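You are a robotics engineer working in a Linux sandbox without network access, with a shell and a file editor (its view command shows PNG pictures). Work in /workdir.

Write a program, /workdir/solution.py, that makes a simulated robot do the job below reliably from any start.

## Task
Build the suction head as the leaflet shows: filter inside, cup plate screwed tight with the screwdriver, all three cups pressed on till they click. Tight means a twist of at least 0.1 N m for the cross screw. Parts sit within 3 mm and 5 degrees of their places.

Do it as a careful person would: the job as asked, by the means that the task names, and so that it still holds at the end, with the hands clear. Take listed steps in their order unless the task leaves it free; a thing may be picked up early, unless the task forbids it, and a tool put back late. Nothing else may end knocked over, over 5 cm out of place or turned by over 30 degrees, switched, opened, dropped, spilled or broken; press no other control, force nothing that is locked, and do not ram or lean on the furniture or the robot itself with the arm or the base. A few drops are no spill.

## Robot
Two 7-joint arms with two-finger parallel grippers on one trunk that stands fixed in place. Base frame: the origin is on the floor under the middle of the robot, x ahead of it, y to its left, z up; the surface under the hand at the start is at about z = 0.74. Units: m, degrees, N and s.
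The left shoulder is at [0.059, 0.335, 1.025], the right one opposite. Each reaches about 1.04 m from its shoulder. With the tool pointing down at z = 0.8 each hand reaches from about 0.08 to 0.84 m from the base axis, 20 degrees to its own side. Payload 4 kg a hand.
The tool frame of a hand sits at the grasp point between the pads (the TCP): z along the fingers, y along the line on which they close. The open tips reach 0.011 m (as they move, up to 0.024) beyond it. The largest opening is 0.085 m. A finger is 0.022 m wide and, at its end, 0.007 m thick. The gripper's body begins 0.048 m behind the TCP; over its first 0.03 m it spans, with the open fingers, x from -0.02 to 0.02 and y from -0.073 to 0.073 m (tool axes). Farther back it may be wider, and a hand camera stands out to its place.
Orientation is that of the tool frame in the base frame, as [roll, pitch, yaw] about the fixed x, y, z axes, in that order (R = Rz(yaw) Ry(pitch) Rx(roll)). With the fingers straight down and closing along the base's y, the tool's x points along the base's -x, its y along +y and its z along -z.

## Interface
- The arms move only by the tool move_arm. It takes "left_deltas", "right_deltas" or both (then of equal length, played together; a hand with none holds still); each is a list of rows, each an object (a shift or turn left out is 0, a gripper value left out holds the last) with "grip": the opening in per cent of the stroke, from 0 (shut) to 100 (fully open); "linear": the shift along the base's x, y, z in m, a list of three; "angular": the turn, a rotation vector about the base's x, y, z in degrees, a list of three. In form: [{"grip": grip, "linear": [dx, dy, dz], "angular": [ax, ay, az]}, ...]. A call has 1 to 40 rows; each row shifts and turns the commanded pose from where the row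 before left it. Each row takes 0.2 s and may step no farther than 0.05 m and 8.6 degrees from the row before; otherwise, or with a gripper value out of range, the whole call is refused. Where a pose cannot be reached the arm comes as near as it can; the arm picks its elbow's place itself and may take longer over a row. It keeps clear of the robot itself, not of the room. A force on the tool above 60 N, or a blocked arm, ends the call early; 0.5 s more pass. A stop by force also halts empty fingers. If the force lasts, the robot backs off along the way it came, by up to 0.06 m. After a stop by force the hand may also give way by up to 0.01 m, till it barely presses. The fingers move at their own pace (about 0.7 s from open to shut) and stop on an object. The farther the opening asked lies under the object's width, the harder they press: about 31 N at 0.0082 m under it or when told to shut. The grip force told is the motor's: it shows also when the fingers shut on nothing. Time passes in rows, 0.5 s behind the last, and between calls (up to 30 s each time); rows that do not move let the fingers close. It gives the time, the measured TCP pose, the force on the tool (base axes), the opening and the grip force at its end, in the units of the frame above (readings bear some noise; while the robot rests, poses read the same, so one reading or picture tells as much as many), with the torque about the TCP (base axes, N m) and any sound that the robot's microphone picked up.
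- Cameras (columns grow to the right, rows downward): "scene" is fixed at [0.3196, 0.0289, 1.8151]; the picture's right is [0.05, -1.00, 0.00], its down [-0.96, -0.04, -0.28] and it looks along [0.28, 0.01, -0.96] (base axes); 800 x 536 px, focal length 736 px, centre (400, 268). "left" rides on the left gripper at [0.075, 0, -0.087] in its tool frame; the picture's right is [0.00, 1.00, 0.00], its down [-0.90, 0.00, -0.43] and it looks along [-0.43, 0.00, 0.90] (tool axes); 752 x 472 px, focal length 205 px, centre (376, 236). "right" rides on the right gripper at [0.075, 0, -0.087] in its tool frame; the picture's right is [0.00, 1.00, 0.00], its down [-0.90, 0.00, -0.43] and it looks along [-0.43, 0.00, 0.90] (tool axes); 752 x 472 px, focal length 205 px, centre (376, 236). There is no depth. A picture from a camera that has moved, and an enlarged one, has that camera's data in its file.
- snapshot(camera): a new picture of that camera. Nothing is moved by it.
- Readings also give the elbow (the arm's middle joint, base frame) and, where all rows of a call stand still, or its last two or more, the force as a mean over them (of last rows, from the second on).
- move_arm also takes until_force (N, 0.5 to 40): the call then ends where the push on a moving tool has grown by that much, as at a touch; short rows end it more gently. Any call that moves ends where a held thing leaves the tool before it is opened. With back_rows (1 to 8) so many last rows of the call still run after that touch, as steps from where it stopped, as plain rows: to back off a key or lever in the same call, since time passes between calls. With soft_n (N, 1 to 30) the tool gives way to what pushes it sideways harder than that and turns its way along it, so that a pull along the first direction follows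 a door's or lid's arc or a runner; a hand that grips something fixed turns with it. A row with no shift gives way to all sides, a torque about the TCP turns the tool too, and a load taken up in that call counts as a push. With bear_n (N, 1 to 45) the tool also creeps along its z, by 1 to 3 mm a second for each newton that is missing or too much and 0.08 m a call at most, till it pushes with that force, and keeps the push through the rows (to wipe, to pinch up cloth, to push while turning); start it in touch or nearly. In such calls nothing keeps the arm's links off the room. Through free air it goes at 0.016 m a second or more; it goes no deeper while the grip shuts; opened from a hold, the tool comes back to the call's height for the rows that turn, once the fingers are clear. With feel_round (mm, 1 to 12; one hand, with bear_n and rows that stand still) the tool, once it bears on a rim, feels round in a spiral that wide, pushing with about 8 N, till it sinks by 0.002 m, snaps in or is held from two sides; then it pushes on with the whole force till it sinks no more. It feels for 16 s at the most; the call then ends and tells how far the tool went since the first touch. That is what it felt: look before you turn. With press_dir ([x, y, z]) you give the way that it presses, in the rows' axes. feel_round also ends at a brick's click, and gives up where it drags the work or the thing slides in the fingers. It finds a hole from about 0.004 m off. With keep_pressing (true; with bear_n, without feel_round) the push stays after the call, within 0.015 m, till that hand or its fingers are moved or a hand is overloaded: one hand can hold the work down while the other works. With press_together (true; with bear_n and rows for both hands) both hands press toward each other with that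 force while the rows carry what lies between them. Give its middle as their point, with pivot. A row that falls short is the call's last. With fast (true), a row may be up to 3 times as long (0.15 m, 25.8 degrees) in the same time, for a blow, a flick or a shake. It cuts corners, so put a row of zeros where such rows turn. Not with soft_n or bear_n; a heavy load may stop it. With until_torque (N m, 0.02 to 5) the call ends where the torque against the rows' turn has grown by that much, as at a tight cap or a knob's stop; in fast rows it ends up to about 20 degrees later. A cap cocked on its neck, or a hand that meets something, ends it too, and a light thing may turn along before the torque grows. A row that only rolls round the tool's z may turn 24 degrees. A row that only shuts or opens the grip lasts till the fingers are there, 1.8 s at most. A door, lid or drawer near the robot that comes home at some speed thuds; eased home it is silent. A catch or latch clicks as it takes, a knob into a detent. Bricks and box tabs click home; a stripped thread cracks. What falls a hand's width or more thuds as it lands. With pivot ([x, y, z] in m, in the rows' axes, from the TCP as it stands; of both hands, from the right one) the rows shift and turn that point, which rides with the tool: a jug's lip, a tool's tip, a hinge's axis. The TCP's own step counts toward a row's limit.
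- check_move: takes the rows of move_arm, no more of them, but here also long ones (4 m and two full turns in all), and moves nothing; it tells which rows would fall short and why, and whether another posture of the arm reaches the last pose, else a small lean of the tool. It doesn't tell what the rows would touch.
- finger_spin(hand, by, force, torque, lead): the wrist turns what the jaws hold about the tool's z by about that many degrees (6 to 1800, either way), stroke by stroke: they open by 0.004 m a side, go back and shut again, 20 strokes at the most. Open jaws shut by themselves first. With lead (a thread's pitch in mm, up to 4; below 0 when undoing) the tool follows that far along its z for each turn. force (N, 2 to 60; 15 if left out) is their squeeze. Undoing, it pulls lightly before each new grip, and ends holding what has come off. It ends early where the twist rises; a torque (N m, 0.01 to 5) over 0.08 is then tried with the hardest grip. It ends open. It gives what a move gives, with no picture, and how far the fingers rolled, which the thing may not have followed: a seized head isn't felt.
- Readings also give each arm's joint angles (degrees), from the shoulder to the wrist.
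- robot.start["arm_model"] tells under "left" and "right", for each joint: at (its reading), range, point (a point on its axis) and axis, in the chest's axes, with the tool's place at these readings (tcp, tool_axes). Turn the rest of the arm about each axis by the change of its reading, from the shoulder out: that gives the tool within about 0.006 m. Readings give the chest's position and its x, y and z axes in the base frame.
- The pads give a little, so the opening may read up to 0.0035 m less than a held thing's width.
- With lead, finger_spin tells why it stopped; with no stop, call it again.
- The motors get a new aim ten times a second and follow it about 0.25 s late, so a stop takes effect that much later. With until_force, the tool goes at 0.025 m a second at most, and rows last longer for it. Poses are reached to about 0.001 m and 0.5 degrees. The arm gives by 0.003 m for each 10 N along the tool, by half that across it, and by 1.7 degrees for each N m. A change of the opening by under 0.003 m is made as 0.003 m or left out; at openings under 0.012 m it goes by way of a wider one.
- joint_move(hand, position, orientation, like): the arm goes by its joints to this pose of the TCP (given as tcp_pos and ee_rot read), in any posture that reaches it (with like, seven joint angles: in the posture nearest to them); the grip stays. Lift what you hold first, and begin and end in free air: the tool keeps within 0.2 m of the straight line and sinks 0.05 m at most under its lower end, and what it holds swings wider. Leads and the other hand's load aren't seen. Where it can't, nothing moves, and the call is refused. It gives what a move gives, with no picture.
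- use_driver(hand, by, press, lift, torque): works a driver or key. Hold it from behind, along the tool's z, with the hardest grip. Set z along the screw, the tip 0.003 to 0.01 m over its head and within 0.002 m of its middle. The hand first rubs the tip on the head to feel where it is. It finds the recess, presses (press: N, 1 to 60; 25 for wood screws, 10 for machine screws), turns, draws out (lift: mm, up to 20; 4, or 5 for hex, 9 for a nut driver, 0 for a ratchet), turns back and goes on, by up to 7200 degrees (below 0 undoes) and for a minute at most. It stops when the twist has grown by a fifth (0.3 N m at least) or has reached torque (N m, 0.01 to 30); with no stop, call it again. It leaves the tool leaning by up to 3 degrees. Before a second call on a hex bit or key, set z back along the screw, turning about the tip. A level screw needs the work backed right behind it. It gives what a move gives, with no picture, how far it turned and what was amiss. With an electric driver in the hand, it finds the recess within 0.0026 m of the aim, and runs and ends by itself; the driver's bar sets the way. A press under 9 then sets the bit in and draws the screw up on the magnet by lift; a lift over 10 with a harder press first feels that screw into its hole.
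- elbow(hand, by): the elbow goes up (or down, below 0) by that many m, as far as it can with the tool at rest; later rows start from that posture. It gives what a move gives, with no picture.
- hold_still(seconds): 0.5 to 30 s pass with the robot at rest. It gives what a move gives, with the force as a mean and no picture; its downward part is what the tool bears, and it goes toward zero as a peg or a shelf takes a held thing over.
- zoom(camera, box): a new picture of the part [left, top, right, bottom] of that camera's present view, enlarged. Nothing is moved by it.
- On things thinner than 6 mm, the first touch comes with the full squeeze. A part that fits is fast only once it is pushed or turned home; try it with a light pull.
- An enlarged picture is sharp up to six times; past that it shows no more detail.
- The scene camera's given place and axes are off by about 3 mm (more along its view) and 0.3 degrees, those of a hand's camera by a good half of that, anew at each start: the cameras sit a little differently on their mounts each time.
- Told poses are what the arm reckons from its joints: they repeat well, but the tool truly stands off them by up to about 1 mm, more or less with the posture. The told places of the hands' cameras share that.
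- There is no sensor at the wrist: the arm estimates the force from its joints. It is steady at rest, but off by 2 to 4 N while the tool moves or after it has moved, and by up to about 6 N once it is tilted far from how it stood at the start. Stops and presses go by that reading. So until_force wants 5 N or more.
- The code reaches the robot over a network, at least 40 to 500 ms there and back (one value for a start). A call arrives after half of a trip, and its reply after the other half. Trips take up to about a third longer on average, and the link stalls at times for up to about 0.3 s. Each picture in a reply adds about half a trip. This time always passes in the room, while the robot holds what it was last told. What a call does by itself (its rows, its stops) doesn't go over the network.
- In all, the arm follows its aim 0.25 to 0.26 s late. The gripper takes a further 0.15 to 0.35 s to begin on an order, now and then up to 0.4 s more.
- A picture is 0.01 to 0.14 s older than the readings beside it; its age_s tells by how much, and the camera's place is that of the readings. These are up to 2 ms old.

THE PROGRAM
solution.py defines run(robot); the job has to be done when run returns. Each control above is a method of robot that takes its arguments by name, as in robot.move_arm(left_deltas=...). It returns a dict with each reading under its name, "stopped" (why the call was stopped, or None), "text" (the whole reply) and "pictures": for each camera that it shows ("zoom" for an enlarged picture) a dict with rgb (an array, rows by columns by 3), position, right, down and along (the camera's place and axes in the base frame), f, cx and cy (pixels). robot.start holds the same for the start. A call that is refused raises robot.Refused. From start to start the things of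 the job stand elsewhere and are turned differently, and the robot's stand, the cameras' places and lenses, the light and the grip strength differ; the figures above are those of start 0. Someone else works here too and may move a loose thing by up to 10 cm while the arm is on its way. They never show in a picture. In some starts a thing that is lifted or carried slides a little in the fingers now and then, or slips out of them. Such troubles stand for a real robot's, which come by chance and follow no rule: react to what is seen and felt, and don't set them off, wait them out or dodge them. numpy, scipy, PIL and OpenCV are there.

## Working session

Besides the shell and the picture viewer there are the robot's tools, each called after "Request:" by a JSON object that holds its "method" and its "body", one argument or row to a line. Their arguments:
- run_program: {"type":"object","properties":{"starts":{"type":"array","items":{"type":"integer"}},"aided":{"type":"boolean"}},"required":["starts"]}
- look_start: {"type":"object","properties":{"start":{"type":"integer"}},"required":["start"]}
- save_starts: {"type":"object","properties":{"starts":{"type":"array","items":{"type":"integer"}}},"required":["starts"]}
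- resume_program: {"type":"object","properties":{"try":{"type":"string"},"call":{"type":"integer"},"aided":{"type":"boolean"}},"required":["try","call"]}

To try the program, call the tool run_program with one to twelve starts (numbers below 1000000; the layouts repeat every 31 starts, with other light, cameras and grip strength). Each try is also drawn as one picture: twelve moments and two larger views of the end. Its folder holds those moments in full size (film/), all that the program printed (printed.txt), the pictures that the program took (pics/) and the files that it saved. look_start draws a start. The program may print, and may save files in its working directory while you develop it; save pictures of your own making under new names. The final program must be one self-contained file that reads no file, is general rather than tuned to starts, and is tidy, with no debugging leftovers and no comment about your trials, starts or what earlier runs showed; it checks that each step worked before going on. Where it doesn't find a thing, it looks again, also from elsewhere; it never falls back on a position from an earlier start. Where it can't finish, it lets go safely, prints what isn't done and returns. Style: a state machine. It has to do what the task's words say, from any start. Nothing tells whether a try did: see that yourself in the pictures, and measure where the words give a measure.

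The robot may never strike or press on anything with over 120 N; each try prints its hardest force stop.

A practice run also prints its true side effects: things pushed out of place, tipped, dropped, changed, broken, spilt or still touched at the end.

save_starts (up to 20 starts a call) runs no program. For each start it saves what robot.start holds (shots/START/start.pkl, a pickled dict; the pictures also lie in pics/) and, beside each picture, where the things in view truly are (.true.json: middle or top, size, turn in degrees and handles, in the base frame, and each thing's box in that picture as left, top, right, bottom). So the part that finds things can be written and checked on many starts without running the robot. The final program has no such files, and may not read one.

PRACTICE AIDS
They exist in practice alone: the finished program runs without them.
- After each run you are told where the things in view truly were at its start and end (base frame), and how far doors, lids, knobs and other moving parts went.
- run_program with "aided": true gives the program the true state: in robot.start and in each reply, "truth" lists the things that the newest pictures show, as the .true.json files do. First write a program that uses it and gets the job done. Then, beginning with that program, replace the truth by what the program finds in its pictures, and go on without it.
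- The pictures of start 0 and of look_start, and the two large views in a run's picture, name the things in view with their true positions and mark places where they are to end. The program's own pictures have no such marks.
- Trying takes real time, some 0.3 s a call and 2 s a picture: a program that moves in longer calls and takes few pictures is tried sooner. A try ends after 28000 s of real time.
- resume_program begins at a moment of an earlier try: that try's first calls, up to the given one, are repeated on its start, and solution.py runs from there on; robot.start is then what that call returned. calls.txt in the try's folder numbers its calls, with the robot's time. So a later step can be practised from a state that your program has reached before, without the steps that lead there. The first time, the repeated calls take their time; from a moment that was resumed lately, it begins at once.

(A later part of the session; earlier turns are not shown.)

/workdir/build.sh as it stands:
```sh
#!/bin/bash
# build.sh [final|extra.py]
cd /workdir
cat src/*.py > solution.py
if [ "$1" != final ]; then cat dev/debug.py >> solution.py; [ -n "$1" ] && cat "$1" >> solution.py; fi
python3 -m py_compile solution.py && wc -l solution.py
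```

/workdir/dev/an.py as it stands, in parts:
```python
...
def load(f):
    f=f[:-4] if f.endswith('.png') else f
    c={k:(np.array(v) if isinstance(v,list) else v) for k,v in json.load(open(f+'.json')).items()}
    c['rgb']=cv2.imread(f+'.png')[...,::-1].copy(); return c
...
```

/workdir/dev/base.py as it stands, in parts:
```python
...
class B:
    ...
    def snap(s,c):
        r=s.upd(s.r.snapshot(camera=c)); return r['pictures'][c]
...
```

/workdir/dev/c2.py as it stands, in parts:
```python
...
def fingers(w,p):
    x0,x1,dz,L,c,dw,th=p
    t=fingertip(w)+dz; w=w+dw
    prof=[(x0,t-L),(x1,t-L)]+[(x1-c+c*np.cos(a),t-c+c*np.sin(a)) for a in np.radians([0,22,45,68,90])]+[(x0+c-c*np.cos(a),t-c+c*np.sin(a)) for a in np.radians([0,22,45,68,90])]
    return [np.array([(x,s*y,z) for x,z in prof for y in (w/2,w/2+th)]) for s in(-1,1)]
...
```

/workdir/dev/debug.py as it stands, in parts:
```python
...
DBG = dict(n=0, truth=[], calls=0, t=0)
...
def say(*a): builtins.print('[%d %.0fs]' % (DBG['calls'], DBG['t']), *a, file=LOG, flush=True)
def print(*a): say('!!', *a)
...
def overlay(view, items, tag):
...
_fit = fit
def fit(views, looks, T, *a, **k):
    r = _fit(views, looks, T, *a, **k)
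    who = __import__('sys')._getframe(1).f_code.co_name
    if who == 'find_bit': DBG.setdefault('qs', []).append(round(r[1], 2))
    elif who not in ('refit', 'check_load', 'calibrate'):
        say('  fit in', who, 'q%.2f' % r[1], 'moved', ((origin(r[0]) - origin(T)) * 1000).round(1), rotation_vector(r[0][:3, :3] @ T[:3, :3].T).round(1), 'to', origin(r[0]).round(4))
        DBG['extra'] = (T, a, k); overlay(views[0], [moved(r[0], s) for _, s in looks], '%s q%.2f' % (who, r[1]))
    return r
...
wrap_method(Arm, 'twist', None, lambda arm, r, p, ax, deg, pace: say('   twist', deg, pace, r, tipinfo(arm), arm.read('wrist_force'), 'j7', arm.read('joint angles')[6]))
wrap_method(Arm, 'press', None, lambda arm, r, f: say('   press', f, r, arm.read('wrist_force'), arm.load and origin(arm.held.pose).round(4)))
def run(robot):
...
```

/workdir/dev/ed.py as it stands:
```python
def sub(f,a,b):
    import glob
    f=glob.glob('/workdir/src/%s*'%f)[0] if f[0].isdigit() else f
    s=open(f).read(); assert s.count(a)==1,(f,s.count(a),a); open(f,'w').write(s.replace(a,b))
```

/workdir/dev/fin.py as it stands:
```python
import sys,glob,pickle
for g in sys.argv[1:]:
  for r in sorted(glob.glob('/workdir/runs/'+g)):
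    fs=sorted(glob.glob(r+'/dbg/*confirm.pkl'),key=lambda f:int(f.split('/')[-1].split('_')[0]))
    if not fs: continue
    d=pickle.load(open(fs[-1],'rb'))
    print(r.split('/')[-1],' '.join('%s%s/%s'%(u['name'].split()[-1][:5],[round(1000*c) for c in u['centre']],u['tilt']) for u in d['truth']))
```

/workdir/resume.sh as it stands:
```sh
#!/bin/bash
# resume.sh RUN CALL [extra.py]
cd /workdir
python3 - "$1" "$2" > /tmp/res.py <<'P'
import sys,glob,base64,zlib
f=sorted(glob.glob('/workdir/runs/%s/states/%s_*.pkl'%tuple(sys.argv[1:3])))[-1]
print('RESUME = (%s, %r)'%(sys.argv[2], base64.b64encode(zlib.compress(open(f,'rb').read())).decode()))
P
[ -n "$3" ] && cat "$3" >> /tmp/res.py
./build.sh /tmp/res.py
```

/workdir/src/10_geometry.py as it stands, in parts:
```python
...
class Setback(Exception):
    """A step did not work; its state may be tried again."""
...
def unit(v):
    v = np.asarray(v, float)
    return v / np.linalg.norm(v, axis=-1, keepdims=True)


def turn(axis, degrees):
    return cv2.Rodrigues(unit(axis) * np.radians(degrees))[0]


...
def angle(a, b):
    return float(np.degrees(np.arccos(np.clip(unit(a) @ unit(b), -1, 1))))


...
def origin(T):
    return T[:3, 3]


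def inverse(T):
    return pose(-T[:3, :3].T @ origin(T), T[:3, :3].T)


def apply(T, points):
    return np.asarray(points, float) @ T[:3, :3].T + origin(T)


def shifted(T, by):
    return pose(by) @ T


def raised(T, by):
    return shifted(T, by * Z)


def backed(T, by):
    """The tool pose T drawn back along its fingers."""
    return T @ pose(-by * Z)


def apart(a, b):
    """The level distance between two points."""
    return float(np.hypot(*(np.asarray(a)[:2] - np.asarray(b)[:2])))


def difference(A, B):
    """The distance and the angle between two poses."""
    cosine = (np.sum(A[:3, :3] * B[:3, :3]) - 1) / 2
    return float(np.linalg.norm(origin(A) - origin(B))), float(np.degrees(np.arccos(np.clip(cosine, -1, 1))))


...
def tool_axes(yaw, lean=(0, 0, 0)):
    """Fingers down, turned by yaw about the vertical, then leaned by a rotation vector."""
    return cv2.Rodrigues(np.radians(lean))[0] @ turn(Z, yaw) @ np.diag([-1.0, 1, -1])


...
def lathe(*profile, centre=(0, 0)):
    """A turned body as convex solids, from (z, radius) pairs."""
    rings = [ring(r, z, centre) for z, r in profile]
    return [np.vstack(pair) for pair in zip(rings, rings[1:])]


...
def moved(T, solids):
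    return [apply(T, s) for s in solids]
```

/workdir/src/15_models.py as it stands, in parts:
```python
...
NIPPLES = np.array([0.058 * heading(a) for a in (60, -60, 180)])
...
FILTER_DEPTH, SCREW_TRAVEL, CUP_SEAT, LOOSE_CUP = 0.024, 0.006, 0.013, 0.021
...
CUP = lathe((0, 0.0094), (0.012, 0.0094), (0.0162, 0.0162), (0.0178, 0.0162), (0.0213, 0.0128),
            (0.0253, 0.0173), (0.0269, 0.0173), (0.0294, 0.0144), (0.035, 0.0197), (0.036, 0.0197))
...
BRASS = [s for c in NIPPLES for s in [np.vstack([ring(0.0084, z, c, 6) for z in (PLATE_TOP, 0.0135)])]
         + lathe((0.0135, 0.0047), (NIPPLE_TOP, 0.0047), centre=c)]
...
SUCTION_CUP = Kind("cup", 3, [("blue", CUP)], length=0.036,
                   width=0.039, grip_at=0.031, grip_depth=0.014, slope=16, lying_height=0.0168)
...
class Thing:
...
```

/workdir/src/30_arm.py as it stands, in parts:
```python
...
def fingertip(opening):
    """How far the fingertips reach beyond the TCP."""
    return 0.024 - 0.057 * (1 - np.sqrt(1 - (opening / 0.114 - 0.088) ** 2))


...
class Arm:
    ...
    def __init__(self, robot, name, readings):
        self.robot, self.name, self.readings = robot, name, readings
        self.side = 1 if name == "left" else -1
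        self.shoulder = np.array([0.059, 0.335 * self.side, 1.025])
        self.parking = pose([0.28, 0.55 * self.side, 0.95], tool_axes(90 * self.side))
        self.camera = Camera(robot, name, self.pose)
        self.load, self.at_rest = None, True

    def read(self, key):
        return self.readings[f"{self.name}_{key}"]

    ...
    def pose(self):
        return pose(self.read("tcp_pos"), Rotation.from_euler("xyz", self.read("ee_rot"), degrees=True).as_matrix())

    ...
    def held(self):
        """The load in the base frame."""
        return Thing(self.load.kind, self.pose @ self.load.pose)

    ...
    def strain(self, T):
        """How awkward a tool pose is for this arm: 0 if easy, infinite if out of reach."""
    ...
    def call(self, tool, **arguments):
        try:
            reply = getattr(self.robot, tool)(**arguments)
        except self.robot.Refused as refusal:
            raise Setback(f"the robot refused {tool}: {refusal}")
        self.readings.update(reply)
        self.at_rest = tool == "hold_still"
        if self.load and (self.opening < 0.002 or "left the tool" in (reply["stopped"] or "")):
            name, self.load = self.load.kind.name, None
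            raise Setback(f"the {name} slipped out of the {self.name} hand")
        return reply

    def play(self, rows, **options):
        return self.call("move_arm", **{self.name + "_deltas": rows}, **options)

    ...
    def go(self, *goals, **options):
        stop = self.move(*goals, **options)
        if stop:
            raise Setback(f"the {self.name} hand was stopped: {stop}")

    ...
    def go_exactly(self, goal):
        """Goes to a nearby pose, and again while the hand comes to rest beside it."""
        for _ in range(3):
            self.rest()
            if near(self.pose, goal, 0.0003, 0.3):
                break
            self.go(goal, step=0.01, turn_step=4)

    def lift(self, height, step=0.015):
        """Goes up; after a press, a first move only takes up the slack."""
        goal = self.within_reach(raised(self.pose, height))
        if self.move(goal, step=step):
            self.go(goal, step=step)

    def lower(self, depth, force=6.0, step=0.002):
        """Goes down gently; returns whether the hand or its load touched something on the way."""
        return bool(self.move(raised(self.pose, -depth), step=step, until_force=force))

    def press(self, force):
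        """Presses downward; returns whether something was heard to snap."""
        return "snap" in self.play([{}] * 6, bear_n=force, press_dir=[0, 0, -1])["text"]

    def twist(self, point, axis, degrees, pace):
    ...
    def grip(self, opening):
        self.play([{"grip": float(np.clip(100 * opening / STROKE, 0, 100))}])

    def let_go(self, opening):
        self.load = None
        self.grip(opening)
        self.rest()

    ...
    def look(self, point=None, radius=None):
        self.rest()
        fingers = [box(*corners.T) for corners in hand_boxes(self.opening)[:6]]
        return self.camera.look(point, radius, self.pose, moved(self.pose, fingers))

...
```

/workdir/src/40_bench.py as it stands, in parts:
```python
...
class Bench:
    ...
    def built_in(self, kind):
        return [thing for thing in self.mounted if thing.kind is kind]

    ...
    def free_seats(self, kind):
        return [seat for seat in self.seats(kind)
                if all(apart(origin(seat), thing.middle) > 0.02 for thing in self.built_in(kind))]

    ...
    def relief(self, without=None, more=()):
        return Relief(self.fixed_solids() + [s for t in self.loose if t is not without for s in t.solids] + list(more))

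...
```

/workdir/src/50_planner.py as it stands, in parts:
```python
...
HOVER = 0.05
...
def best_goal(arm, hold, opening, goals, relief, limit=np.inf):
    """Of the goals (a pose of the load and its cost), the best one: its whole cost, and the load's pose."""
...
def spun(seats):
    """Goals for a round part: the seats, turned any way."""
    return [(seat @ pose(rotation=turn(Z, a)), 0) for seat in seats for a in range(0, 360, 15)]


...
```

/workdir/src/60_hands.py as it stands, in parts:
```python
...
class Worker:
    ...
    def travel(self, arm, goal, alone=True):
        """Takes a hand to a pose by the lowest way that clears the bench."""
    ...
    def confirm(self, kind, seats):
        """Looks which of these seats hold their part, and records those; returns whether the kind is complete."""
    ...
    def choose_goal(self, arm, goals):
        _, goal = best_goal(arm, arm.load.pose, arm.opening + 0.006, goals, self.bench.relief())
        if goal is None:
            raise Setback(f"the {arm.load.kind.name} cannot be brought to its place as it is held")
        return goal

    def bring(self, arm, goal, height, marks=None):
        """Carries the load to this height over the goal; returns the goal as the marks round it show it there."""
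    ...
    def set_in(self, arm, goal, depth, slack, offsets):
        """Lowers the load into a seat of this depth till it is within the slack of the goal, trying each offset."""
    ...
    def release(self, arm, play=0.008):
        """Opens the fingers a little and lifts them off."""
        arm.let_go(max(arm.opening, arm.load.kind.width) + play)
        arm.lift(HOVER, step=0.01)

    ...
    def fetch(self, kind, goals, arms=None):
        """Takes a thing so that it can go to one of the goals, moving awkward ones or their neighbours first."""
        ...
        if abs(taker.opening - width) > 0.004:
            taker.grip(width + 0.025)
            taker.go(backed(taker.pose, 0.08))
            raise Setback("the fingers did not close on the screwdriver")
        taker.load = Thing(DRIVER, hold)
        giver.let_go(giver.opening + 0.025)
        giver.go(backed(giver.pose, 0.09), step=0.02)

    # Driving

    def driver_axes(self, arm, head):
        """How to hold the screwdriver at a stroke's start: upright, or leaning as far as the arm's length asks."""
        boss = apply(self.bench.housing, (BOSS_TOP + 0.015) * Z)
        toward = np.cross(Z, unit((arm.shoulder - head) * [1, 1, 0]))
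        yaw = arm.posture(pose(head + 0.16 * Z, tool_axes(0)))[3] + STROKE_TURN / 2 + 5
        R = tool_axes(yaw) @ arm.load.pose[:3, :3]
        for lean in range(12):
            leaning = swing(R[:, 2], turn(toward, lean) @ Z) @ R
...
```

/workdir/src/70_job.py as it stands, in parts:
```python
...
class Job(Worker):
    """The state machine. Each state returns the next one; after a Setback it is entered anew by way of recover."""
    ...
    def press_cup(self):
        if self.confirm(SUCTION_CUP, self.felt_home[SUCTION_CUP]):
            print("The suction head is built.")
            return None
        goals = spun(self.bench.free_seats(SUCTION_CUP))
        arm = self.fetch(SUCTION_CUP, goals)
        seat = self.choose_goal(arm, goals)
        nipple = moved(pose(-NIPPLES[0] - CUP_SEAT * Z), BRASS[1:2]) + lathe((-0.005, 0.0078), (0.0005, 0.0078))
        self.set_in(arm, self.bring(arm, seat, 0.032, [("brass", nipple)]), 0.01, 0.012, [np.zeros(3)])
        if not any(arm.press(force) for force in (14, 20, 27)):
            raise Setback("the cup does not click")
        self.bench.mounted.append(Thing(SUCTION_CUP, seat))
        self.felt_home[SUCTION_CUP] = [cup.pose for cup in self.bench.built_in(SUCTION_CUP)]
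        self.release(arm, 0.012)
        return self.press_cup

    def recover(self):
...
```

```bash
cd /workdir && cut -c1-230 runs/027_start3/log.txt | grep -v "confirm\|see(\|grasp\|closed"; python3 dev/fin.py '027*'
```

```text
[781 1454s]   load cup q0.63 at [0.6795 0.1901 0.8766] tilt 2 | off [ 0.5  0.1 -0.4] tilt 1 yaw -60.0 moved [ 0.8 -0.7  0.5] [ 0.6 -1.9  0.2] open 0.0251
[781 1454s]   fit in bring q0.69 moved [-0.1  0.2  0. ] [0. 0. 0.] to [0.6796 0.1902 0.828 ]
[781 1454s]  set_in [0.6787 0.1904 0.8683] yaw 120 lean 2@113 q [-6.9, 63.1, -61.9, 52.1, 52.2, 86.6, 23.0]
[787 1463s]    poke True [0.1 0.  4.6] [0.6, -0.9, 0.6]
[790 1466s] 0.006 [ 0.   0.  -0.1] [0. 0. 0.] [-2.1, 0.0, 8.7] [([0.679, 0.191, 0.852], 1)]
[793 1470s] 0.009 [ 0.9 -1.3 -2.2] [-0.1 -0.3  0. ] [-3.9, 0.7, 16.9] [([0.679, 0.19, 0.85], 2)]
[794 1473s]     ['heard: snap']
[796 1474s] 0.012 [ 1.  -1.  -6.5] [-0.1 -0.5  0. ] [-4.4, -0.2, 22.9] [([0.679, 0.19, 0.846], 2)]
[827 1520s]   load cup q0.67 at [0.5927 0.1419 0.8773] tilt 0 | off [1.7 0.9 0.3] tilt 0 yaw 172.0 moved [ 1.1 -0.4  0.9] [-0.3 -0.1  0.1] open 0.0396
[827 1520s]   fit in bring q0.52 moved [1.5 0.9 0. ] [0. 0. 0.] to [0.5936 0.1416 0.828 ]
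[827 1520s]  set_in [0.5905 0.1403 0.8677] yaw -165 lean 10@-164 q [39.5, 57.5, -13.0, 42.3, 16.8, 72.8, -35.1]
[833 1529s]    poke True [0.3 0.1 7.7] [-0.8, -0.7, 2.4]
[836 1533s] 0.006 [ 0.   0.  -0.2] [ 0.  -0.1  0. ] [-2.5, -2.3, 8.1] [([0.592, 0.141, 0.853], 0)]
[839 1537s] 0.009 [ 1.8  0.3 -2.7] [ 0.2 -0.5 -0.1] [-2.3, -2.9, 14.1] [([0.593, 0.141, 0.85], 4)]
[840 1539s]     ['heard: snap']
[842 1541s] 0.012 [ 1.5  0.1 -7.3] [ 0.6 -0.8  0.3] [-1.9, -3.2, 18.4] [([0.593, 0.141, 0.846], 3)]
[873 1588s]   load cup q0.64 at [0.678  0.0899 0.8782] tilt 1 | off [2.  1.9 2.2] tilt 1 yaw 138.0 moved [ 0.5 -0.5  0. ] [ 0.3 -1.1  0.7] open 0.0376
[873 1588s]   fit in bring q0.59 moved [1.  0.9 0. ] [0. 0. 0.] to [0.6796 0.0905 0.828 ]
[873 1588s]  set_in [0.6779 0.0889 0.8669] yaw -150 lean 11@-152 q [31.9, 64.5, -12.6, 26.9, 12.7, 79.3, -8.0]
[879 1597s]    poke True [0.7 0.8 8.9] [-0.9, 0.0, 1.5]
[882 1601s] 0.006 [ 0.1 -0.1 -0.1] [ 0.2 -0.1  0. ] [-3.0, 0.0, 7.4] [([0.678, 0.089, 0.853], 1)]
[885 1605s] 0.009 [ 0.2  0.2 -2.6] [ 0.  -0.2 -0.4] [-3.9, -0.2, 14.0] [([0.678, 0.09, 0.85], 1)]
[886 1607s]     ['heard: snap']
[888 1609s] 0.012 [ 0.8  0.5 -7.4] [ 0.1 -0.5  0.1] [-5.6, -2.6, 19.3] [([0.679, 0.09, 0.846], 1)]
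[895 1620s] cpu 8
027_start3 plate[635, 140, 830]/0 screw[650, 175, 818]/0 screw[650, 105, 818]/0 cup[592, 141, 846]/2 cup[679, 190, 846]/1 cup[679, 90, 846]/1
```

```bash
cd /workdir && cat > dev/x_top.py <<'E'
def press_cup(self):
    if self.confirm(SUCTION_CUP, self.felt_home[SUCTION_CUP]): return None
    goals = spun(self.bench.free_seats(SUCTION_CUP))
    arm = self.fetch(SUCTION_CUP, goals)
    seat = self.choose_goal(arm, goals)
    nipple = moved(pose(-NIPPLES[0] - CUP_SEAT * Z), BRASS[1:2]) + lathe((-0.005, 0.0078), (0.0005, 0.0078))
    goal = self.bring(arm, seat, 0.032, [("brass", nipple)])
    self.set_in(arm, goal, 0.01, 0.012, [np.zeros(3)])
    T = arm.pose
    def rep(tag):
        v = arm.look(origin(seat) + 0.02 * Z, 0.04)
        S, q = _fit([v], SUCTION_CUP.looks, goal, (0.0003, 0.0003, 0.0005), (4, 4, 0), rounds=5)
        overlay(v, [moved(S, CUP)], 'cup')
        say(tag, ((origin(arm.pose) - origin(T)) * 1000).round(1), arm.read('wrist_force'), [(u['centre'], u['tilt']) for u in DBG['truth'] if 'suction' in u['name'] and apart(u['centre'], origin(seat)) < 0.01], 'seen q%.2f' % q, np.degrees(S[:2, 2]).round(1))
    any(arm.press(f) for f in (14, 20, 27)); rep('snapped')
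    G = raised(T, origin(arm.pose)[2] - origin(T)[2]); w = arm.opening
    arm.let_go(0.052); arm.lift(0.04); rep('released')
    arm.go_exactly(raised(G, 0.03)); arm.go_exactly(raised(G, 0.002)); arm.grip(0); rep('regripped'); arm.grip(0.052); arm.lift(0.04); rep('released')
    for d in (0.004, -0.004, 0):
        arm.go_exactly(raised(G, 0.002)); arm.grip(0); arm.go(shifted(arm.pose, d * X), step=0.002); rep('pushed %s' % d); arm.grip(0.052); arm.lift(0.04); rep('released')
    arm.call('hold_still', seconds=20); rep('later')
Job.press_cup = press_cup
E
./resume.sh 025_start3 790 dev/x_top.py
```

```text
1787 solution.py
```

Request:
{"method": "resume_program", "body": {
  "try": "025_start3",
  "call": 790,
  "aided": true
}}

```text
start 3: the program ran to its end; ended at 1626 s after 106 calls; force stops 0; side effects: none; picture: runs/028_start3/film.png
truly, at the start (base frame, m): air filter middle [0.772, 0.293, 0.759], turned 48.0 degrees; cup plate middle [0.627, 0.445, 0.755], turned 131.0 degrees; cross screw middle [0.758, -0.255, 0.744], turned -113.0 degrees; cross screw middle [0.674, 0.021, 0.744], turned 75.0 degrees; suction cup middle [0.655, -0.232, 0.758], turned -112.0 degrees; suction cup middle [0.498, 0.16, 0.758], turned -53.0 degrees; suction cup middle [0.772, -0.203, 0.758], turned 158.0 degrees; cross screwdriver middle [0.543, -0.02, 0.755], turned -102.0 degrees
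truly, at the end (base frame, m): cup plate middle [0.635, 0.14, 0.83], turned -90.0 degrees; cross screw middle [0.65, 0.175, 0.818], turned 121.0 degrees; cross screw middle [0.65, 0.105, 0.818], turned -92.0 degrees; suction cup middle [0.592, 0.141, 0.846], turned 168.0 degrees; suction cup middle [0.679, 0.19, 0.846], turned -60.0 degrees; suction cup middle [0.772, -0.203, 0.758], turned 158.0 degrees; cross screwdriver middle [0.545, -0.017, 0.755], turned -103.0 degrees; leaflet middle [0.939, 0.193, 0.873], turned -89.0 degrees
```

```bash
cd /workdir && cut -c1-230 runs/028_start3/log.txt | grep -v "confirm\|see(\|grasp\|closed"
```

```text
[820 1512s]   load cup q0.67 at [0.5933 0.1417 0.8767] tilt 1 | off [1.3 0.7 0.7] tilt 2 yaw 172.0 moved [ 1.  -0.5  1. ] [-1.1 -0.3 -1.3] open 0.0396
[820 1512s]   fit in bring q0.54 moved [1.2 0.8 0. ] [0. 0. 0.] to [0.5934 0.1415 0.828 ]
[820 1512s]  set_in [0.5913 0.1404 0.8671] yaw -167 lean 10@-160 q [39.5, 57.9, -12.6, 41.7, 16.3, 73.1, -34.8]
[826 1521s]    poke True [-0.1  0.2  8.4] [0.2, -1.7, 2.3]
[827 1523s]    press 14 False [-1.9, -3.7, 12.4] [0.5946 0.142  0.8335]
[828 1525s]    press 20 False [-1.9, -4.0, 19.0] [0.597  0.1428 0.8321]
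[829 1527s]     ['heard: snap']
[829 1527s]    press 27 True [-4.8, -6.4, 24.6] [0.5971 0.1438 0.8265]
[831 1528s] snapped [  3.1   1.7 -10.2] [-4.8, -6.3, 24.3] [([0.593, 0.142, 0.846], 5)] seen q0.63 [4.  3.2]
[837 1535s] released [ 4.5  2.  29.3] [-0.2, -1.9, -0.1] [([0.593, 0.141, 0.847], 4)] seen q0.68 [2.7 2.4]
[851 1553s] regripped [-0.3  0.2 -8.1] [-0.9, -0.4, 1.0] [([0.592, 0.141, 0.846], 3)] seen q0.61 [2.9 1.8]
[855 1557s] released [-0.4  0.1 31.9] [0.5, -2.3, -0.1] [([0.592, 0.141, 0.846], 3)] seen q0.70 [2.6 1.7]
[864 1569s] pushed 0.004 [ 0.8 -0.2 -7.9] [-6.8, -1.9, 2.0] [([0.593, 0.141, 0.846], 4)] seen q0.62 [4.  0.7]
[868 1574s] released [ 4.  -0.8 31.8] [0.1, -0.5, -0.2] [([0.593, 0.141, 0.846], 4)] seen q0.71 [3.7 0.4]
[877 1586s] pushed -0.004 [-1.2 -0.3 -7.6] [4.2, 0.2, 1.4] [([0.592, 0.141, 0.846], 1)] seen q0.61 [0.3 0.8]
[881 1590s] released [-4.2 -0.4 32.2] [0.7, -0.7, -0.1] [([0.592, 0.141, 0.846], 1)] seen q0.68 [0.1 0.6]
[890 1601s] pushed 0 [-1.   0.4 -7.2] [-1.0, -2.0, 2.7] [([0.592, 0.141, 0.846], 2)] seen q0.60 [-0.4  1.3]
[894 1605s] released [-0.8  0.  32. ] [0.3, -0.8, -0.3] [([0.592, 0.141, 0.846], 2)] seen q0.68 [-0.2  1.6]
[896 1626s] later [-0.8  0.  32. ] [0.6, -0.9, -0.6] [([0.592, 0.141, 0.846], 2)] seen q0.68 [-0.2  1.4]
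[896 1626s] cpu 3
```

```bash
cd /workdir && python3 - <<'E'
exec(open('/workdir/dev/ed.py').read())
sub('30','''    def press(self, force):
        """Presses downward; returns whether something was heard to snap."""
        return "snap" in self.play([{}] * 6, bear_n=force, press_dir=[0, 0, -1])["text"]
''','''    def press(self, lowest):
        """Pushes down ever harder, till something clicks or the hand sinks to the lowest height; then eases off."""
        clicks, aim = self.clicks, origin(self.pose)[2]
        while self.clicks == clicks and self.read("wrist_force")[2] < 32 and aim + 0.03 > origin(self.pose)[2] > lowest:
            self.play([{"linear": [0, 0, -0.002]}] * 2 + [{}])
            aim -= 0.004
        self.play([{"linear": [0, 0, (origin(self.pose)[2] - aim) / 4]}] * 4)
''')
sub('30','''        self.load, self.at_rest = None, True
''','''        self.load, self.at_rest, self.clicks = None, True, 0
''')
sub('30','''        self.at_rest = tool == "hold_still"
''','''        self.at_rest = tool == "hold_still"
        self.clicks += "snap" in reply["text"].partition("heard")[2]
''')
sub('60','''        _, goal = best_goal(arm, arm.load.pose, arm.opening + 0.006, goals, self.bench.relief())''',
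'''        _, goal = best_goal(arm, arm.load.pose, max(arm.opening, arm.load.kind.width) + 0.006, goals, self.bench.relief())''')
sub('60','''    # Driving
''','''    # Cups

    def push_home(self, arm, seat):
        """Presses on a loose cup with the shut fingers."""
        arm.grip(0)
        rim = apply(raised(seat, LOOSE_CUP - CUP_SEAT), SUCTION_CUP.length * Z)
        touches = [backed(pose(rim, tool_axes(yaw) @ turn(Y, pitch)), fingertip(0))
                   for pitch in (0, -10, 10, -20, 20) for yaw in range(0, 360, 15)]
        touch = min(touches, key=lambda T: arm.strain(T) + angle(T[:3, 2], -Z) / 5 + difference(arm.pose, T)[1] / 90)
        self.travel(arm, raised(touch, 0.005))
        arm.lower(0.025)
        arm.press(origin(touch)[2] - 0.02)
        arm.lift(HOVER)

    def straighten(self, arm, seat, grasp):
        """Sets a cup upright, as it has some play on its nipple; returns whether it stands straight."""
        for _ in range(5):
            arm.grip(SUCTION_CUP.width + 0.013)
            self.travel(arm, raised(grasp, HOVER))
            view = arm.look(apply(seat, 0.02 * Z), 0.04)
            seen, quality = fit([view], SUCTION_CUP.looks, seat, (0.0003, 0.0003, 0.0005), (4, 4, 0), rounds=5)
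            if quality < 0.45 or angle(seen[:3, 2], Z) < 2.3:
                return quality >= 0.45
            lean = SUCTION_CUP.grip_at * seen[:3, 2] * [1, 1, 0]
            arm.go_exactly(shifted(grasp, lean + 0.025 * Z))
            arm.lower(0.025, 10, 0.004)
            arm.grip(0)
            arm.go(shifted(arm.pose, -lean - 0.0015 * unit(lean)), step=0.002)
        arm.grip(SUCTION_CUP.width + 0.013)
        return False

    # Driving
''')
sub('70','''        self.set_in(arm, self.bring(arm, seat, 0.032, [("brass", nipple)]), 0.01, 0.012, [np.zeros(3)])
        if not any(arm.press(force) for force in (14, 20, 27)):
            raise Setback("the cup does not click")
        self.bench.mounted.append(Thing(SUCTION_CUP, seat))
        self.felt_home[SUCTION_CUP] = [cup.pose for cup in self.bench.built_in(SUCTION_CUP)]
        self.release(arm, 0.012)
        return self.press_cup
''','''        goal = self.bring(arm, seat, 0.032, [("brass", nipple)])
        grasp, clicks = goal @ inverse(arm.load.pose), arm.clicks
        self.set_in(arm, goal, 0.01, 0.012, [np.zeros(3)])
        arm.press(origin(grasp)[2] - 0.004)
        self.release(arm, 0.012)
        if arm.clicks == clicks:
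            self.push_home(arm, goal)
        if arm.clicks == clicks:
            raise Setback("the cup does not click")
        self.bench.mounted.append(Thing(SUCTION_CUP, seat))
        self.felt_home[SUCTION_CUP] = [cup.pose for cup in self.bench.built_in(SUCTION_CUP)]
        if not self.straighten(arm, goal, grasp):
            print("A cup may not stand quite straight.")
        return self.press_cup
''')
sub('dev/debug.py',"lambda arm, r, f: say('   press', f, r, arm.read('wrist_force'), arm.load and origin(arm.held.pose).round(4)))","lambda arm, r, f: say('   press', arm.clicks, round(1000 * (origin(arm.pose)[2] - f), 1), arm.read('wrist_force'), arm.load and origin(arm.held.pose).round(4)))")
E
./build.sh
```

```text
1807 solution.py
```

Request:
{"method": "run_program", "body": {
  "starts": [0,1,2,4,5,6,7,8],
  "aided": true
}}

```text
start 0: the program ran to its end; ended at 1462 s after 800 calls; force stops 0; side effects: none; picture: runs/029_start0/film.png
truly, at the start (base frame, m): air filter middle [0.667, 0.181, 0.759], turned -29.0 degrees; cup plate middle [0.606, 0.457, 0.755], turned -56.0 degrees; cross screw middle [0.722, -0.047, 0.744], turned -29.0 degrees; cross screw middle [0.665, -0.007, 0.744], turned 11.0 degrees; suction cup middle [0.644, -0.278, 0.758], turned 31.0 degrees; suction cup middle [0.727, 0.158, 0.758], turned 92.0 degrees; suction cup middle [0.705, -0.194, 0.758], turned -172.0 degrees; cross screwdriver middle [0.551, -0.128, 0.755], turned -81.0 degrees
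truly, at the end (base frame, m): air filter middle [0.6, 0.09, 0.81], turned -30.0 degrees; cup plate middle [0.585, 0.091, 0.83], turned -91.0 degrees; cross screw middle [0.6, 0.055, 0.818], turned -105.0 degrees; cross screw middle [0.6, 0.125, 0.818], turned 117.0 degrees; suction cup middle [0.542, 0.092, 0.846], turned 29.0 degrees; suction cup middle [0.63, 0.141, 0.846], turned 89.0 degrees; suction cup middle [0.629, 0.04, 0.846], turned -65.0 degrees

start 1: the program ran to its end; ended at 1715 s after 947 calls; force stops 0; side effects: none; picture: runs/029_start1/film.png
truly, at the start (base frame, m): air filter middle [0.511, 0.243, 0.759], turned -11.0 degrees; cup plate middle [0.561, 0.505, 0.755], turned 178.0 degrees; cross screw middle [0.634, 0.25, 0.744], turned -30.0 degrees; cross screw middle [0.911, -0.092, 0.744], turned 107.0 degrees; suction cup middle [0.729, 0.111, 0.758], turned -76.0 degrees; suction cup middle [0.771, 0.047, 0.758], turned -75.0 degrees; suction cup middle [0.575, 0.045, 0.758], turned 27.0 degrees; cross screwdriver middle [0.483, -0.015, 0.755], turned -84.0 degrees
truly, at the end (base frame, m): air filter middle [0.65, 0.139, 0.81], turned -10.0 degrees; cup plate middle [0.635, 0.14, 0.83], turned -90.0 degrees; cross screw middle [0.65, 0.175, 0.818], turned 71.0 degrees; cross screw middle [0.65, 0.105, 0.818], turned -117.0 degrees; suction cup middle [0.679, 0.09, 0.846], turned 163.0 degrees; suction cup middle [0.592, 0.14, 0.846], turned 112.0 degrees; suction cup middle [0.679, 0.19, 0.846], turned 27.0 degrees

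start 2: the program ran to its end; ended at 693 s after 810 calls; force stops 0; side effects: none; picture: runs/029_start2/film.png
truly, at the start (base frame, m): air filter middle [0.743, 0.203, 0.759], turned -152.0 degrees; cup plate middle [0.496, 0.133, 0.755], turned 95.0 degrees; cross screw middle [0.69, 0.14, 0.744], turned -111.0 degrees; cross screw middle [0.647, -0.328, 0.744], turned -75.0 degrees; suction cup middle [0.753, 0.137, 0.758], turned -82.0 degrees; suction cup middle [0.477, -0.003, 0.758], turned -123.0 degrees; suction cup middle [0.707, -0.287, 0.758], turned -116.0 degrees; cross screwdriver middle [0.525, -0.177, 0.755], turned -66.0 degrees
truly, at the end (base frame, m): cup plate middle [0.585, 0.039, 0.83], turned -90.0 degrees; cross screw middle [0.6, 0.075, 0.824], turned 86.0 degrees; cross screw middle [0.212, 0.159, 0.749], turned 151.0 degrees; suction cup middle [0.753, 0.137, 0.758], turned -82.0 degrees; suction cup middle [0.477, -0.003, 0.758], turned -123.0 degrees; suction cup middle [0.707, -0.287, 0.758], turned -116.0 degrees

start 4: the program ran to its end; ended at 1509 s after 775 calls; force stops 0; side effects: none; picture: runs/029_start4/film.png
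truly, at the start (base frame, m): air filter middle [0.452, 0.198, 0.759], turned -141.0 degrees; cup plate middle [0.706, 0.238, 0.755], turned 77.0 degrees; cross screw middle [0.753, 0.072, 0.744], turned -84.0 degrees; suction cup middle [0.677, 0.015, 0.758], turned -9.0 degrees; suction cup middle [0.508, 0.056, 0.758], turned -75.0 degrees; suction cup middle [0.733, -0.258, 0.758], turned -21.0 degrees; cross screwdriver middle [0.466, -0.12, 0.755], turned -123.0 degrees
truly, at the end (base frame, m): air filter middle [0.65, 0.09, 0.81], turned -140.0 degrees; cup plate middle [0.635, 0.09, 0.83], turned -90.0 degrees; cross screw middle [0.65, 0.125, 0.818], turned 117.0 degrees; cross screw middle [0.65, 0.055, 0.818], turned -144.0 degrees; suction cup middle [0.592, 0.09, 0.846], turned 99.0 degrees; suction cup middle [0.679, 0.14, 0.846], turned -69.0 degrees; suction cup middle [0.679, 0.039, 0.846], turned -93.0 degrees

start 5: the program ran to its end; ended at 1109 s after 793 calls; force stops 0; side effects: none; picture: runs/029_start5/film.png
truly, at the start (base frame, m): air filter middle [0.714, 0.265, 0.759], turned -138.0 degrees; cup plate middle [0.684, 0.53, 0.755], turned -91.0 degrees; cross screw middle [0.533, -0.074, 0.744], turned 120.0 degrees; cross screw middle [0.733, 0.124, 0.744], turned 154.0 degrees; suction cup middle [0.747, -0.019, 0.758], turned -118.0 degrees; suction cup middle [0.677, 0.12, 0.758], turned 30.0 degrees; suction cup middle [0.715, -0.132, 0.758], turned -43.0 degrees; cross screwdriver middle [0.396, 0.013, 0.755], turned -96.0 degrees
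truly, at the end (base frame, m): cup plate middle [0.585, 0.191, 0.83], turned -91.0 degrees; cross screw middle [0.6, 0.225, 0.824], turned 73.0 degrees; cross screw middle [0.6, 0.155, 0.824], turned -90.0 degrees; suction cup middle [0.747, -0.019, 0.758], turned -118.0 degrees; suction cup middle [0.43, 0.24, 0.758], turned -26.0 degrees; suction cup middle [0.715, -0.132, 0.758], turned -43.0 degrees; short divider middle [0.515, -0.885, 0.769], turned -90.0 degrees

start 6: the program ran to its end; ended at 1496 s after 941 calls; force stops 0; side effects: none; picture: runs/029_start6/film.png
truly, at the start (base frame, m): air filter middle [0.584, 0.269, 0.759], turned 113.0 degrees; cup plate middle [0.576, 0.437, 0.755], turned -150.0 degrees; cross screw middle [0.755, 0.054, 0.744], turned 133.0 degrees; suction cup middle [0.636, -0.246, 0.758], turned 116.0 degrees; suction cup middle [0.652, 0.25, 0.758], turned -58.0 degrees; suction cup middle [0.594, 0.013, 0.758], turned 21.0 degrees; cross screwdriver middle [0.487, -0.062, 0.755], turned -59.0 degrees
truly, at the end (base frame, m): air filter middle [0.6, 0.14, 0.81], turned 114.0 degrees; cup plate middle [0.585, 0.14, 0.83], turned -90.0 degrees; cross screw middle [0.6, 0.175, 0.824], turned 86.0 degrees; cross screw middle [0.436, 0.116, 0.744], turned -158.0 degrees; suction cup middle [0.636, -0.246, 0.758], turned 116.0 degrees; suction cup middle [0.652, 0.25, 0.758], turned -58.0 degrees; suction cup middle [0.594, 0.013, 0.758], turned 21.0 degrees

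start 7: the program ran to its end; ended at 1775 s after 823 calls; force stops 0; side effects: none; picture: runs/029_start7/film.png
truly, at the start (base frame, m): air filter middle [0.741, 0.11, 0.759], turned -128.0 degrees; cup plate middle [0.663, 0.331, 0.755], turned -134.0 degrees; cross screw middle [0.831, -0.282, 0.744], turned -63.0 degrees; cross screw middle [0.768, -0.181, 0.744], turned 140.0 degrees; suction cup middle [0.665, -0.038, 0.758], turned -143.0 degrees; suction cup middle [0.676, -0.281, 0.758], turned 154.0 degrees; suction cup middle [0.689, -0.167, 0.77], turned -178.0 degrees; cross screwdriver middle [0.447, -0.095, 0.755], turned -72.0 degrees
truly, at the end (base frame, m): air filter middle [0.65, 0.09, 0.81], turned -126.0 degrees; cup plate middle [0.635, 0.09, 0.83], turned -90.0 degrees; cross screw middle [0.65, 0.055, 0.818], turned -123.0 degrees; cross screw middle [0.65, 0.125, 0.818], turned 110.0 degrees; suction cup middle [0.592, 0.09, 0.846], turned 142.0 degrees; suction cup middle [0.679, 0.04, 0.847], turned 46.0 degrees; suction cup middle [0.679, 0.141, 0.846], turned 122.0 degrees

start 8: the program ran to its end; ended at 688 s after 739 calls; force stops 0; side effects: none; picture: runs/029_start8/film.png
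truly, at the start (base frame, m): air filter middle [0.507, -0.084, 0.759], turned 53.0 degrees; cup plate middle [0.508, 0.306, 0.755], turned -106.0 degrees; cross screw middle [0.728, -0.012, 0.744], turned 26.0 degrees; cross screw middle [0.508, -0.143, 0.744], turned -119.0 degrees; suction cup middle [0.445, 0.004, 0.758], turned -7.0 degrees; suction cup middle [0.757, 0.044, 0.758], turned 89.0 degrees; suction cup middle [0.744, -0.296, 0.758], turned -63.0 degrees; cross screwdriver middle [0.459, -0.272, 0.755], turned -96.0 degrees
truly, at the end (base frame, m): cup plate middle [0.585, -0.01, 0.83], turned -90.0 degrees; cross screw middle [0.6, 0.03, 0.827], turned -164.0 degrees; cross screw middle [0.6, -0.045, 0.824], turned -117.0 degrees; suction cup middle [0.445, 0.004, 0.758], turned -7.0 degrees; suction cup middle [0.757, 0.044, 0.758], turned 89.0 degrees; suction cup middle [0.744, -0.296, 0.758], turned -63.0 degrees; cross screwdriver middle [0.459, -0.272, 0.755], turned -96.0 degrees
```

```bash
cd /workdir; cat > dev/rep.py <<'E'
import sys,glob,re,os,itertools
for g in sys.argv[1:]:
  for r in sorted(glob.glob('/workdir/runs/'+g),key=lambda r:int(r.split('start')[1])):
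    L=[l.rstrip() for l in open(r+'/log.txt') if '!!' in l]
    print('==',r.split('/')[-1])
    for k,grp in itertools.groupby(L,key=lambda l:l.split('!!')[1]):
        grp=list(grp); print('  ',grp[0][:150],'x%d'%len(grp) if len(grp)>1 else '')
E
python3 dev/rep.py '029*'; python3 dev/fin.py '029*'
```

```text
== 029_start0
   [136 167s] !! seat_plate: the plate is not where it was 
   [312 422s] !! take_driver: the screwdriver slipped out of the right hand 
   [800 1462s] !! The suction head is built. 
== 029_start1
   [312 451s] !! stand_screw: the screw sits askew in the fingers x2
   [853 1570s] !! press_cup: the fingers did not close on the cup 
   [869 1595s] !! press_cup: the fingers met something on their way to the cup 
   [894 1633s] !! press_cup: the left hand was stopped: it fell short 
   [947 1714s] !! The suction head is built. 
== 029_start2
   [239 333s] !! stand_screw: the screw slipped out of the right hand x2
   [321 406s] !! stand_screw: there is no way to take the screw x13
   [810 691s] !! Not done: 1 x screw not in place. 
   [810 691s] !! Not done: 3 x cup not in place. 
   [810 691s] !! Not done: 2 x screw not tight. 
== 029_start4
   [775 1509s] !! The suction head is built. 
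== 029_start5
   [147 184s] !! seat_plate: the plate slipped out of the left hand 
   [158 197s] !! seat_plate: the plate is not where it was 
   [341 469s] !! take_driver: the screwdriver slipped out of the right hand 
   [369 507s] !! take_driver: no screwdriver is to be seen x15
   [793 1109s] !! Not done: 3 x cup not in place. 
   [793 1109s] !! Not done: 2 x screw not tight. 
== 029_start6
   [110 173s] !! seat_plate: the plate is not where it was 
   [236 395s] !! stand_screw: the fingers did not close on the screw 
   [265 438s] !! stand_screw: the screw is not where it was x10
   [692 1077s] !! stand_screw: the screw does not go in x2
   [913 1453s] !! stand_screw: the screw is not where it was x2
   [941 1496s] !! Not done: 2 x screw not in place. 
   [941 1496s] !! Not done: 3 x cup not in place. 
   [941 1496s] !! Not done: 2 x screw not tight. 
== 029_start7
   [446 932s] !! tighten: the left hand was stopped: it fell short 
   [754 1650s] !! A cup may not stand quite straight. 
   [823 1774s] !! The suction head is built. 
== 029_start8
   [64 73s] !! insert_filter: the filter is not where it was 
   [206 294s] !! stand_screw: the screw slipped out of the right hand 
   [328 434s] !! stand_screw: there is no way to take the screw x13
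   [739 686s] !! Not done: 1 x screw not in place. 
   [739 686s] !! Not done: 3 x cup not in place. 
   [739 686s] !! Not done: 2 x screw not tight. 
029_start0 filte[600, 90, 810]/0 plate[585, 91, 830]/0 screw[600, 55, 818]/0 screw[600, 125, 818]/0 cup[542, 92, 846]/2 cup[630, 141, 846]/1 cup[629, 40, 846]/2
029_start1 filte[650, 139, 810]/0 plate[635, 140, 830]/0 screw[650, 175, 818]/0 screw[650, 105, 818]/0 cup[679, 90, 846]/1 cup[592, 140, 846]/0 cup[679, 190, 846]/0
029_start2 filte[600, 40, 810]/0 plate[585, 39, 830]/0 screw[600, 75, 824]/0 screw[212, 159, 749]/180 cup[753, 137, 758]/0 cup[477, -3, 758]/0 cup[707, -287, 758]/0
029_start4 filte[650, 90, 810]/0 plate[635, 90, 830]/0 screw[650, 125, 818]/0 screw[650, 55, 818]/0 cup[592, 90, 846]/0 cup[679, 140, 846]/1 cup[679, 39, 846]/0
029_start5 filte[600, 191, 810]/0 plate[585, 191, 830]/0 screw[600, 225, 824]/0 screw[600, 155, 824]/0 cup[747, -19, 758]/0 cup[430, 240, 758]/0 cup[715, -132, 758]/0 divid[465, -885, 769]/0 divid[515, -885, 769]/0
029_start6 filte[600, 140, 810]/0 plate[585, 140, 830]/0 screw[600, 175, 824]/0 screw[436, 116, 744]/78 cup[636, -246, 758]/0 cup[652, 250, 758]/0 cup[594, 13, 758]/0
029_start7 filte[650, 90, 810]/0 plate[635, 90, 830]/0 screw[650, 55, 818]/0 screw[650, 125, 818]/0 cup[592, 90, 846]/1 cup[679, 40, 847]/1 cup[679, 141, 846]/3
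029_start8 filte[600, -10, 810]/0 plate[585, -10, 830]/0 screw[600, 30, 827]/80 screw[600, -45, 824]/0 cup[445, 4, 758]/0 cup[757, 44, 758]/0 cup[744, -296, 758]/0 screw[459, -272, 755]/0
```

```bash
cd /workdir && show(){ sed -n "/^\[$2 /,/^\[$3 /p" runs/$1/log.txt | grep -v "fit in confirm" | cut -c1-170; }; grep -v "fit in confirm" runs/029_start2/log.txt | cut -c1-170 | sed -n '/^\[2[0-9][0-9] /,/^\[36[0-9] /p' | head -50; awk '$1>=222 && $1<=240' runs/029_start2/moves.txt | cut -c1-200
```

```text
[200 276s]   load screw q0.48 at [0.5987 0.0731 0.8421] tilt 2 | off [-0.3  0.1 -0.9] tilt 2 yaw 87.0 moved [0.6 0.5 0.1] [-0.   0.9 -1.9] open 0.0106
[200 276s]   fit in bring q0.60 moved [-0.5  0.7  0. ] [0. 0. 0.] to [0.5996 0.0754 0.817 ]
[200 276s]  set_in [0.5955 0.0924 0.8467] yaw 103 lean 67@104 q [-41.4, 80.4, -67.2, 101.0, -7.9, 17.8, 99.5]
[206 284s]    poke False [-0.3  0.1 -3. ] [-3.3, -1.4, -0.9]
[209 289s] STATE stand_screw
[218 300s]   see(hand) screw q0.48 at [ 0.6456 -0.3284  0.7443] tilt 78 | off [-1.4 -0.4  0.3] tilt 78 yaw -75.0
[222 304s]   see(hand) screw q0.52 at [ 0.6455 -0.329   0.7443] tilt 78 | off [-1.5 -1.   0.3] tilt 78 yaw -75.0
[222 304s]  grasp screw right [ 0.6511 -0.3214  0.765 ] yaw -126 lean 0@-180 open 0.018 cost -1.9
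[236 326s]   closed 0.0109 off [-0.8 -0.3  0. ] q [-4.8, 55.4, -10.7, 73.2, 11.1, 52.5, 45.9]
[239 333s]    stop: stopped in row 24 (right hand): the held thing left the tool; the commanded pose is now the measured one
[239 333s]  put down [0.4359 0.1174 0.8278] yaw 150 lean 0@-30
[239 333s] !! stand_screw: the screw slipped out of the right hand
[240 335s] STATE stand_screw
[254 340s]   see(scene) screw q0.44 at [0.5194 0.0626 0.7443] tilt 78 | off [-0.6 -0.4  0.3] tilt 78 yaw -32.0
[259 351s]   see(hand) screw q0.51 at [0.5194 0.0633 0.7443] tilt 78 | off [-0.6  0.3  0.3] tilt 78 yaw -32.0
[259 351s]  grasp screw right [0.5108 0.0674 0.7659] yaw -26 lean 20@154 open 0.026 cost 8.2
[272 372s]   closed 0.004 off [-0.6  1.3  1.3] q [33.7, 59.4, -34.3, 78.4, 59.5, 60.0, 65.3]
[275 379s]     ['heard: thud']
[275 379s]    stop: stopped in row 25 (right hand): the held thing left the tool; the commanded pose is now the measured one
[275 379s]  put down [0.4117 0.0864 0.8751] yaw -119 lean 20@60
[275 379s] !! stand_screw: the screw slipped out of the right hand
[276 381s] STATE stand_screw
[290 385s]   see(scene) screw q0.29 at [ 0.8075 -0.1681  0.7443] tilt 78 | off [ 207.5 -243.1  -79.7] tilt 0 yaw 86.0
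[291 385s]   see(scene) screw q0.25 at [ 0.7055 -0.2675  0.7443] tilt 78 | off [ 105.5 -342.5  -79.7] tilt 0 yaw 86.0
[292 385s]   see(scene) screw q0.27 at [ 0.8309 -0.1755  0.7443] tilt 78 | off [ 230.9 -250.5  -79.7] tilt 0 yaw 86.0
[297 395s]   see(hand) cup q0.20 at [ 0.709  -0.2525  0.7568] tilt 72 | off [ 2.  34.5 -1.2] tilt 0 yaw -116.0
[298 395s]   see(hand) cup q0.54 at [ 0.4603 -0.008   0.7568] tilt 57 | off [-16.7  -5.   -1.2] tilt 0 yaw -123.0
[308 395s]   see(hand) screw q0.35 at [ 0.5287 -0.1893  0.7443] tilt 78 | off [ -71.3 -264.3  -79.7] tilt 0 yaw 86.0
[309 395s]   see(hand) screw q0.31 at [ 0.5348 -0.1712  0.7443] tilt 78 | off [ -65.2 -246.2  -79.7] tilt 0 yaw 86.0
[310 395s]   see(hand) screw q0.35 at [ 0.504  -0.0912  0.7443] tilt 78 | off [ -96.  -166.2  -79.7] tilt 0 yaw 86.0
[311 395s]   see(hand) screw q0.24 at [ 0.6987 -0.238   0.7443] tilt 78 | off [  98.7 -313.   -79.7] tilt 0 yaw 86.0
[312 395s]   see(hand) screw q0.27 at [ 0.6988 -0.2589  0.7443] tilt 78 | off [  98.8 -333.9  -79.7] tilt 0 yaw 86.0
[313 395s]   see(hand) screw q0.24 at [ 0.6987 -0.2146  0.7443] tilt 78 | off [  98.7 -289.6  -79.7] tilt 0 yaw 86.0
[314 395s]   see(hand) screw q0.23 at [ 0.6987 -0.2005  0.7443] tilt 78 | off [  98.7 -275.5  -79.7] tilt 0 yaw 86.0
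[318 406s]   see(scene) cup q0.77 at [ 0.4759 -0.0037  0.758 ] tilt 0 | off [-1.1 -0.7 -0. ] tilt 0 yaw -123.0
[319 406s]   see(scene) cup q0.74 at [ 0.7078 -0.2892  0.758 ] tilt 0 | off [ 0.8 -2.2  0. ] tilt 0 yaw -116.0
[321 406s] !! stand_screw: there is no way to take the screw
[321 406s] STATE stand_screw
[333 406s]   see(scene) screw q0.29 at [ 0.8079 -0.1685  0.7443] tilt 78 | off [ 207.9 -243.5  -79.7] tilt 0 yaw 86.0
[334 406s]   see(scene) screw q0.24 at [ 0.7056 -0.2672  0.7443] tilt 78 | off [ 105.6 -342.2  -79.7] tilt 0 yaw 86.0
[335 406s]   see(scene) screw q0.27 at [ 0.8287 -0.1749  0.7443] tilt 78 | off [ 228.7 -249.9  -79.7] tilt 0 yaw 86.0
[340 418s]   see(hand) cup q0.22 at [ 0.709  -0.2528  0.7568] tilt 75 | off [ 2.  34.2 -1.2] tilt 0 yaw -116.0
[350 418s]   see(hand) screw q0.37 at [ 0.5255 -0.1937  0.7443] tilt 78 | off [ -74.5 -268.7  -79.7] tilt 0 yaw 86.0
[351 418s]   see(hand) screw q0.29 at [ 0.5337 -0.1594  0.7443] tilt 78 | off [ -66.3 -234.4  -79.7] tilt 0 yaw 86.0
[352 418s]   see(hand) screw q0.25 at [ 0.6987 -0.2487  0.7443] tilt 78 | off [  98.7 -323.7  -79.7] tilt 0 yaw 86.0
[353 418s]   see(hand) screw q0.24 at [ 0.6988 -0.237   0.7443] tilt 78 | off [  98.8 -312.   -79.7] tilt 0 yaw 86.0
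[354 418s]   see(hand) screw q0.23 at [ 0.6987 -0.2112  0.7443] tilt 78 | off [  98.7 -286.2  -79.7] tilt 0 yaw 86.0
[361 434s]   see(hand) screw q0.39 at [ 0.5341 -0.191   0.7443] tilt 78 | off [ -65.9 -266.   -79.7] tilt 0 yaw 86.0
223 move_arm right 3 {} [] [0.6509, -0.3216, 0.8097] [-180.0, 0.0, 54.1] F [-0.2, -0.7, 0.8] w 0.0185 0.1 [-5.0, 51.7, -11.3, 71.5, 10.5, 57.7, 46.4] 
225 move_arm right 3 {} [] [0.6509, -0.3216, 0.8098] [-180.0, 0.0, 54.1] F [-0.3, -0.6, 0.8] w 0.0185 0.0 [-5.0, 51.7, -11.3, 71.5, 10.5, 57.7, 46.4] 
227 move_arm right 3 {} [] [0.6514, -0.3206, 0.81] [-180.0, 0.0, 54.1] F [-0.2, -0.7, 1.3] w 0.0185 0.0 [-4.9, 51.8, -11.3, 71.4, 10.5, 57.8, 46.3] 
228 move_arm right 14 {'until_force': 10} [] [0.6506, -0.3209, 0.7653] [-179.9, 0.0, 54.1] F [1.7, -2.2, 1.2] w 0.0185 0.0 [-4.7, 55.4, -10.7, 73.0, 11.1, 52.6, 45.8] 
229 move_arm right 7 {'until_force': 5} [] [0.6514, -0.3209, 0.7628] [-179.9, 0.0, 54.1] F [0.9, -0.3, 3.8] w 0.0185 0.3 [-4.7, 55.7, -10.7, 72.9, 11.1, 52.4, 45.8] 
231 move_arm right 3 {} [] [0.6505, -0.3217, 0.7632] [-179.9, 0.0, 54.1] F [0.7, -0.8, 0.1] w 0.0185 0.2 [-4.8, 55.5, -10.7, 73.1, 11.1, 52.4, 45.9] 
233 move_arm right 3 {} [] [0.6511, -0.3207, 0.7651] [-180.0, 0.0, 54.1] F [0.2, -1.6, -1.4] w 0.0185 0.0 [-4.7, 55.4, -10.7, 73.0, 11.1, 52.6, 45.8] 
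235 move_arm right 3 {} [] [0.6502, -0.3217, 0.765] [-180.0, 0.0, 54.1] F [0.1, -1.4, -0.7] w 0.0185 0.1 [-4.8, 55.4, -10.7, 73.2, 11.1, 52.5, 45.9] 
236 move_arm right 1 {} [{'grip': 0.0}] [0.6503, -0.3217, 0.765] [-180.0, 0.0, 54.1] F [0.2, -1.5, -0.6] w 0.0109 28.1 [-4.8, 55.4, -10.7, 73.2, 11.1, 52.5, 45.9] 
237 move_arm right 5 {} [] [0.6513, -0.3222, 0.786] [-180.0, -0.1, 54.1] F [0.7, -1.5, -1.8] w 0.0109 27.9 [-4.9, 53.7, -11.0, 72.4, 10.8, 54.9, 46.2] 
239 move_arm right 27 {} [] [0.4359, 0.1174, 0.8278] [-180.0, 0.2, -30.2] F [2.3, -2.4, 0.2] w 0.0 20.2 [55.5, 48.9, 11.3, 73.1, -10.1, 59.0, -73.0] stopped in row 24 (right hand): the held thing left
240 move_arm right 6 {} [] [0.4363, 0.1169, 0.8782] [-179.9, 0.2, -30.2] F [1.6, -0.6, -2.5] w 0.0 20.0 [55.6, 45.4, 11.7, 70.1, -9.4, 65.4, -73.6] 
```

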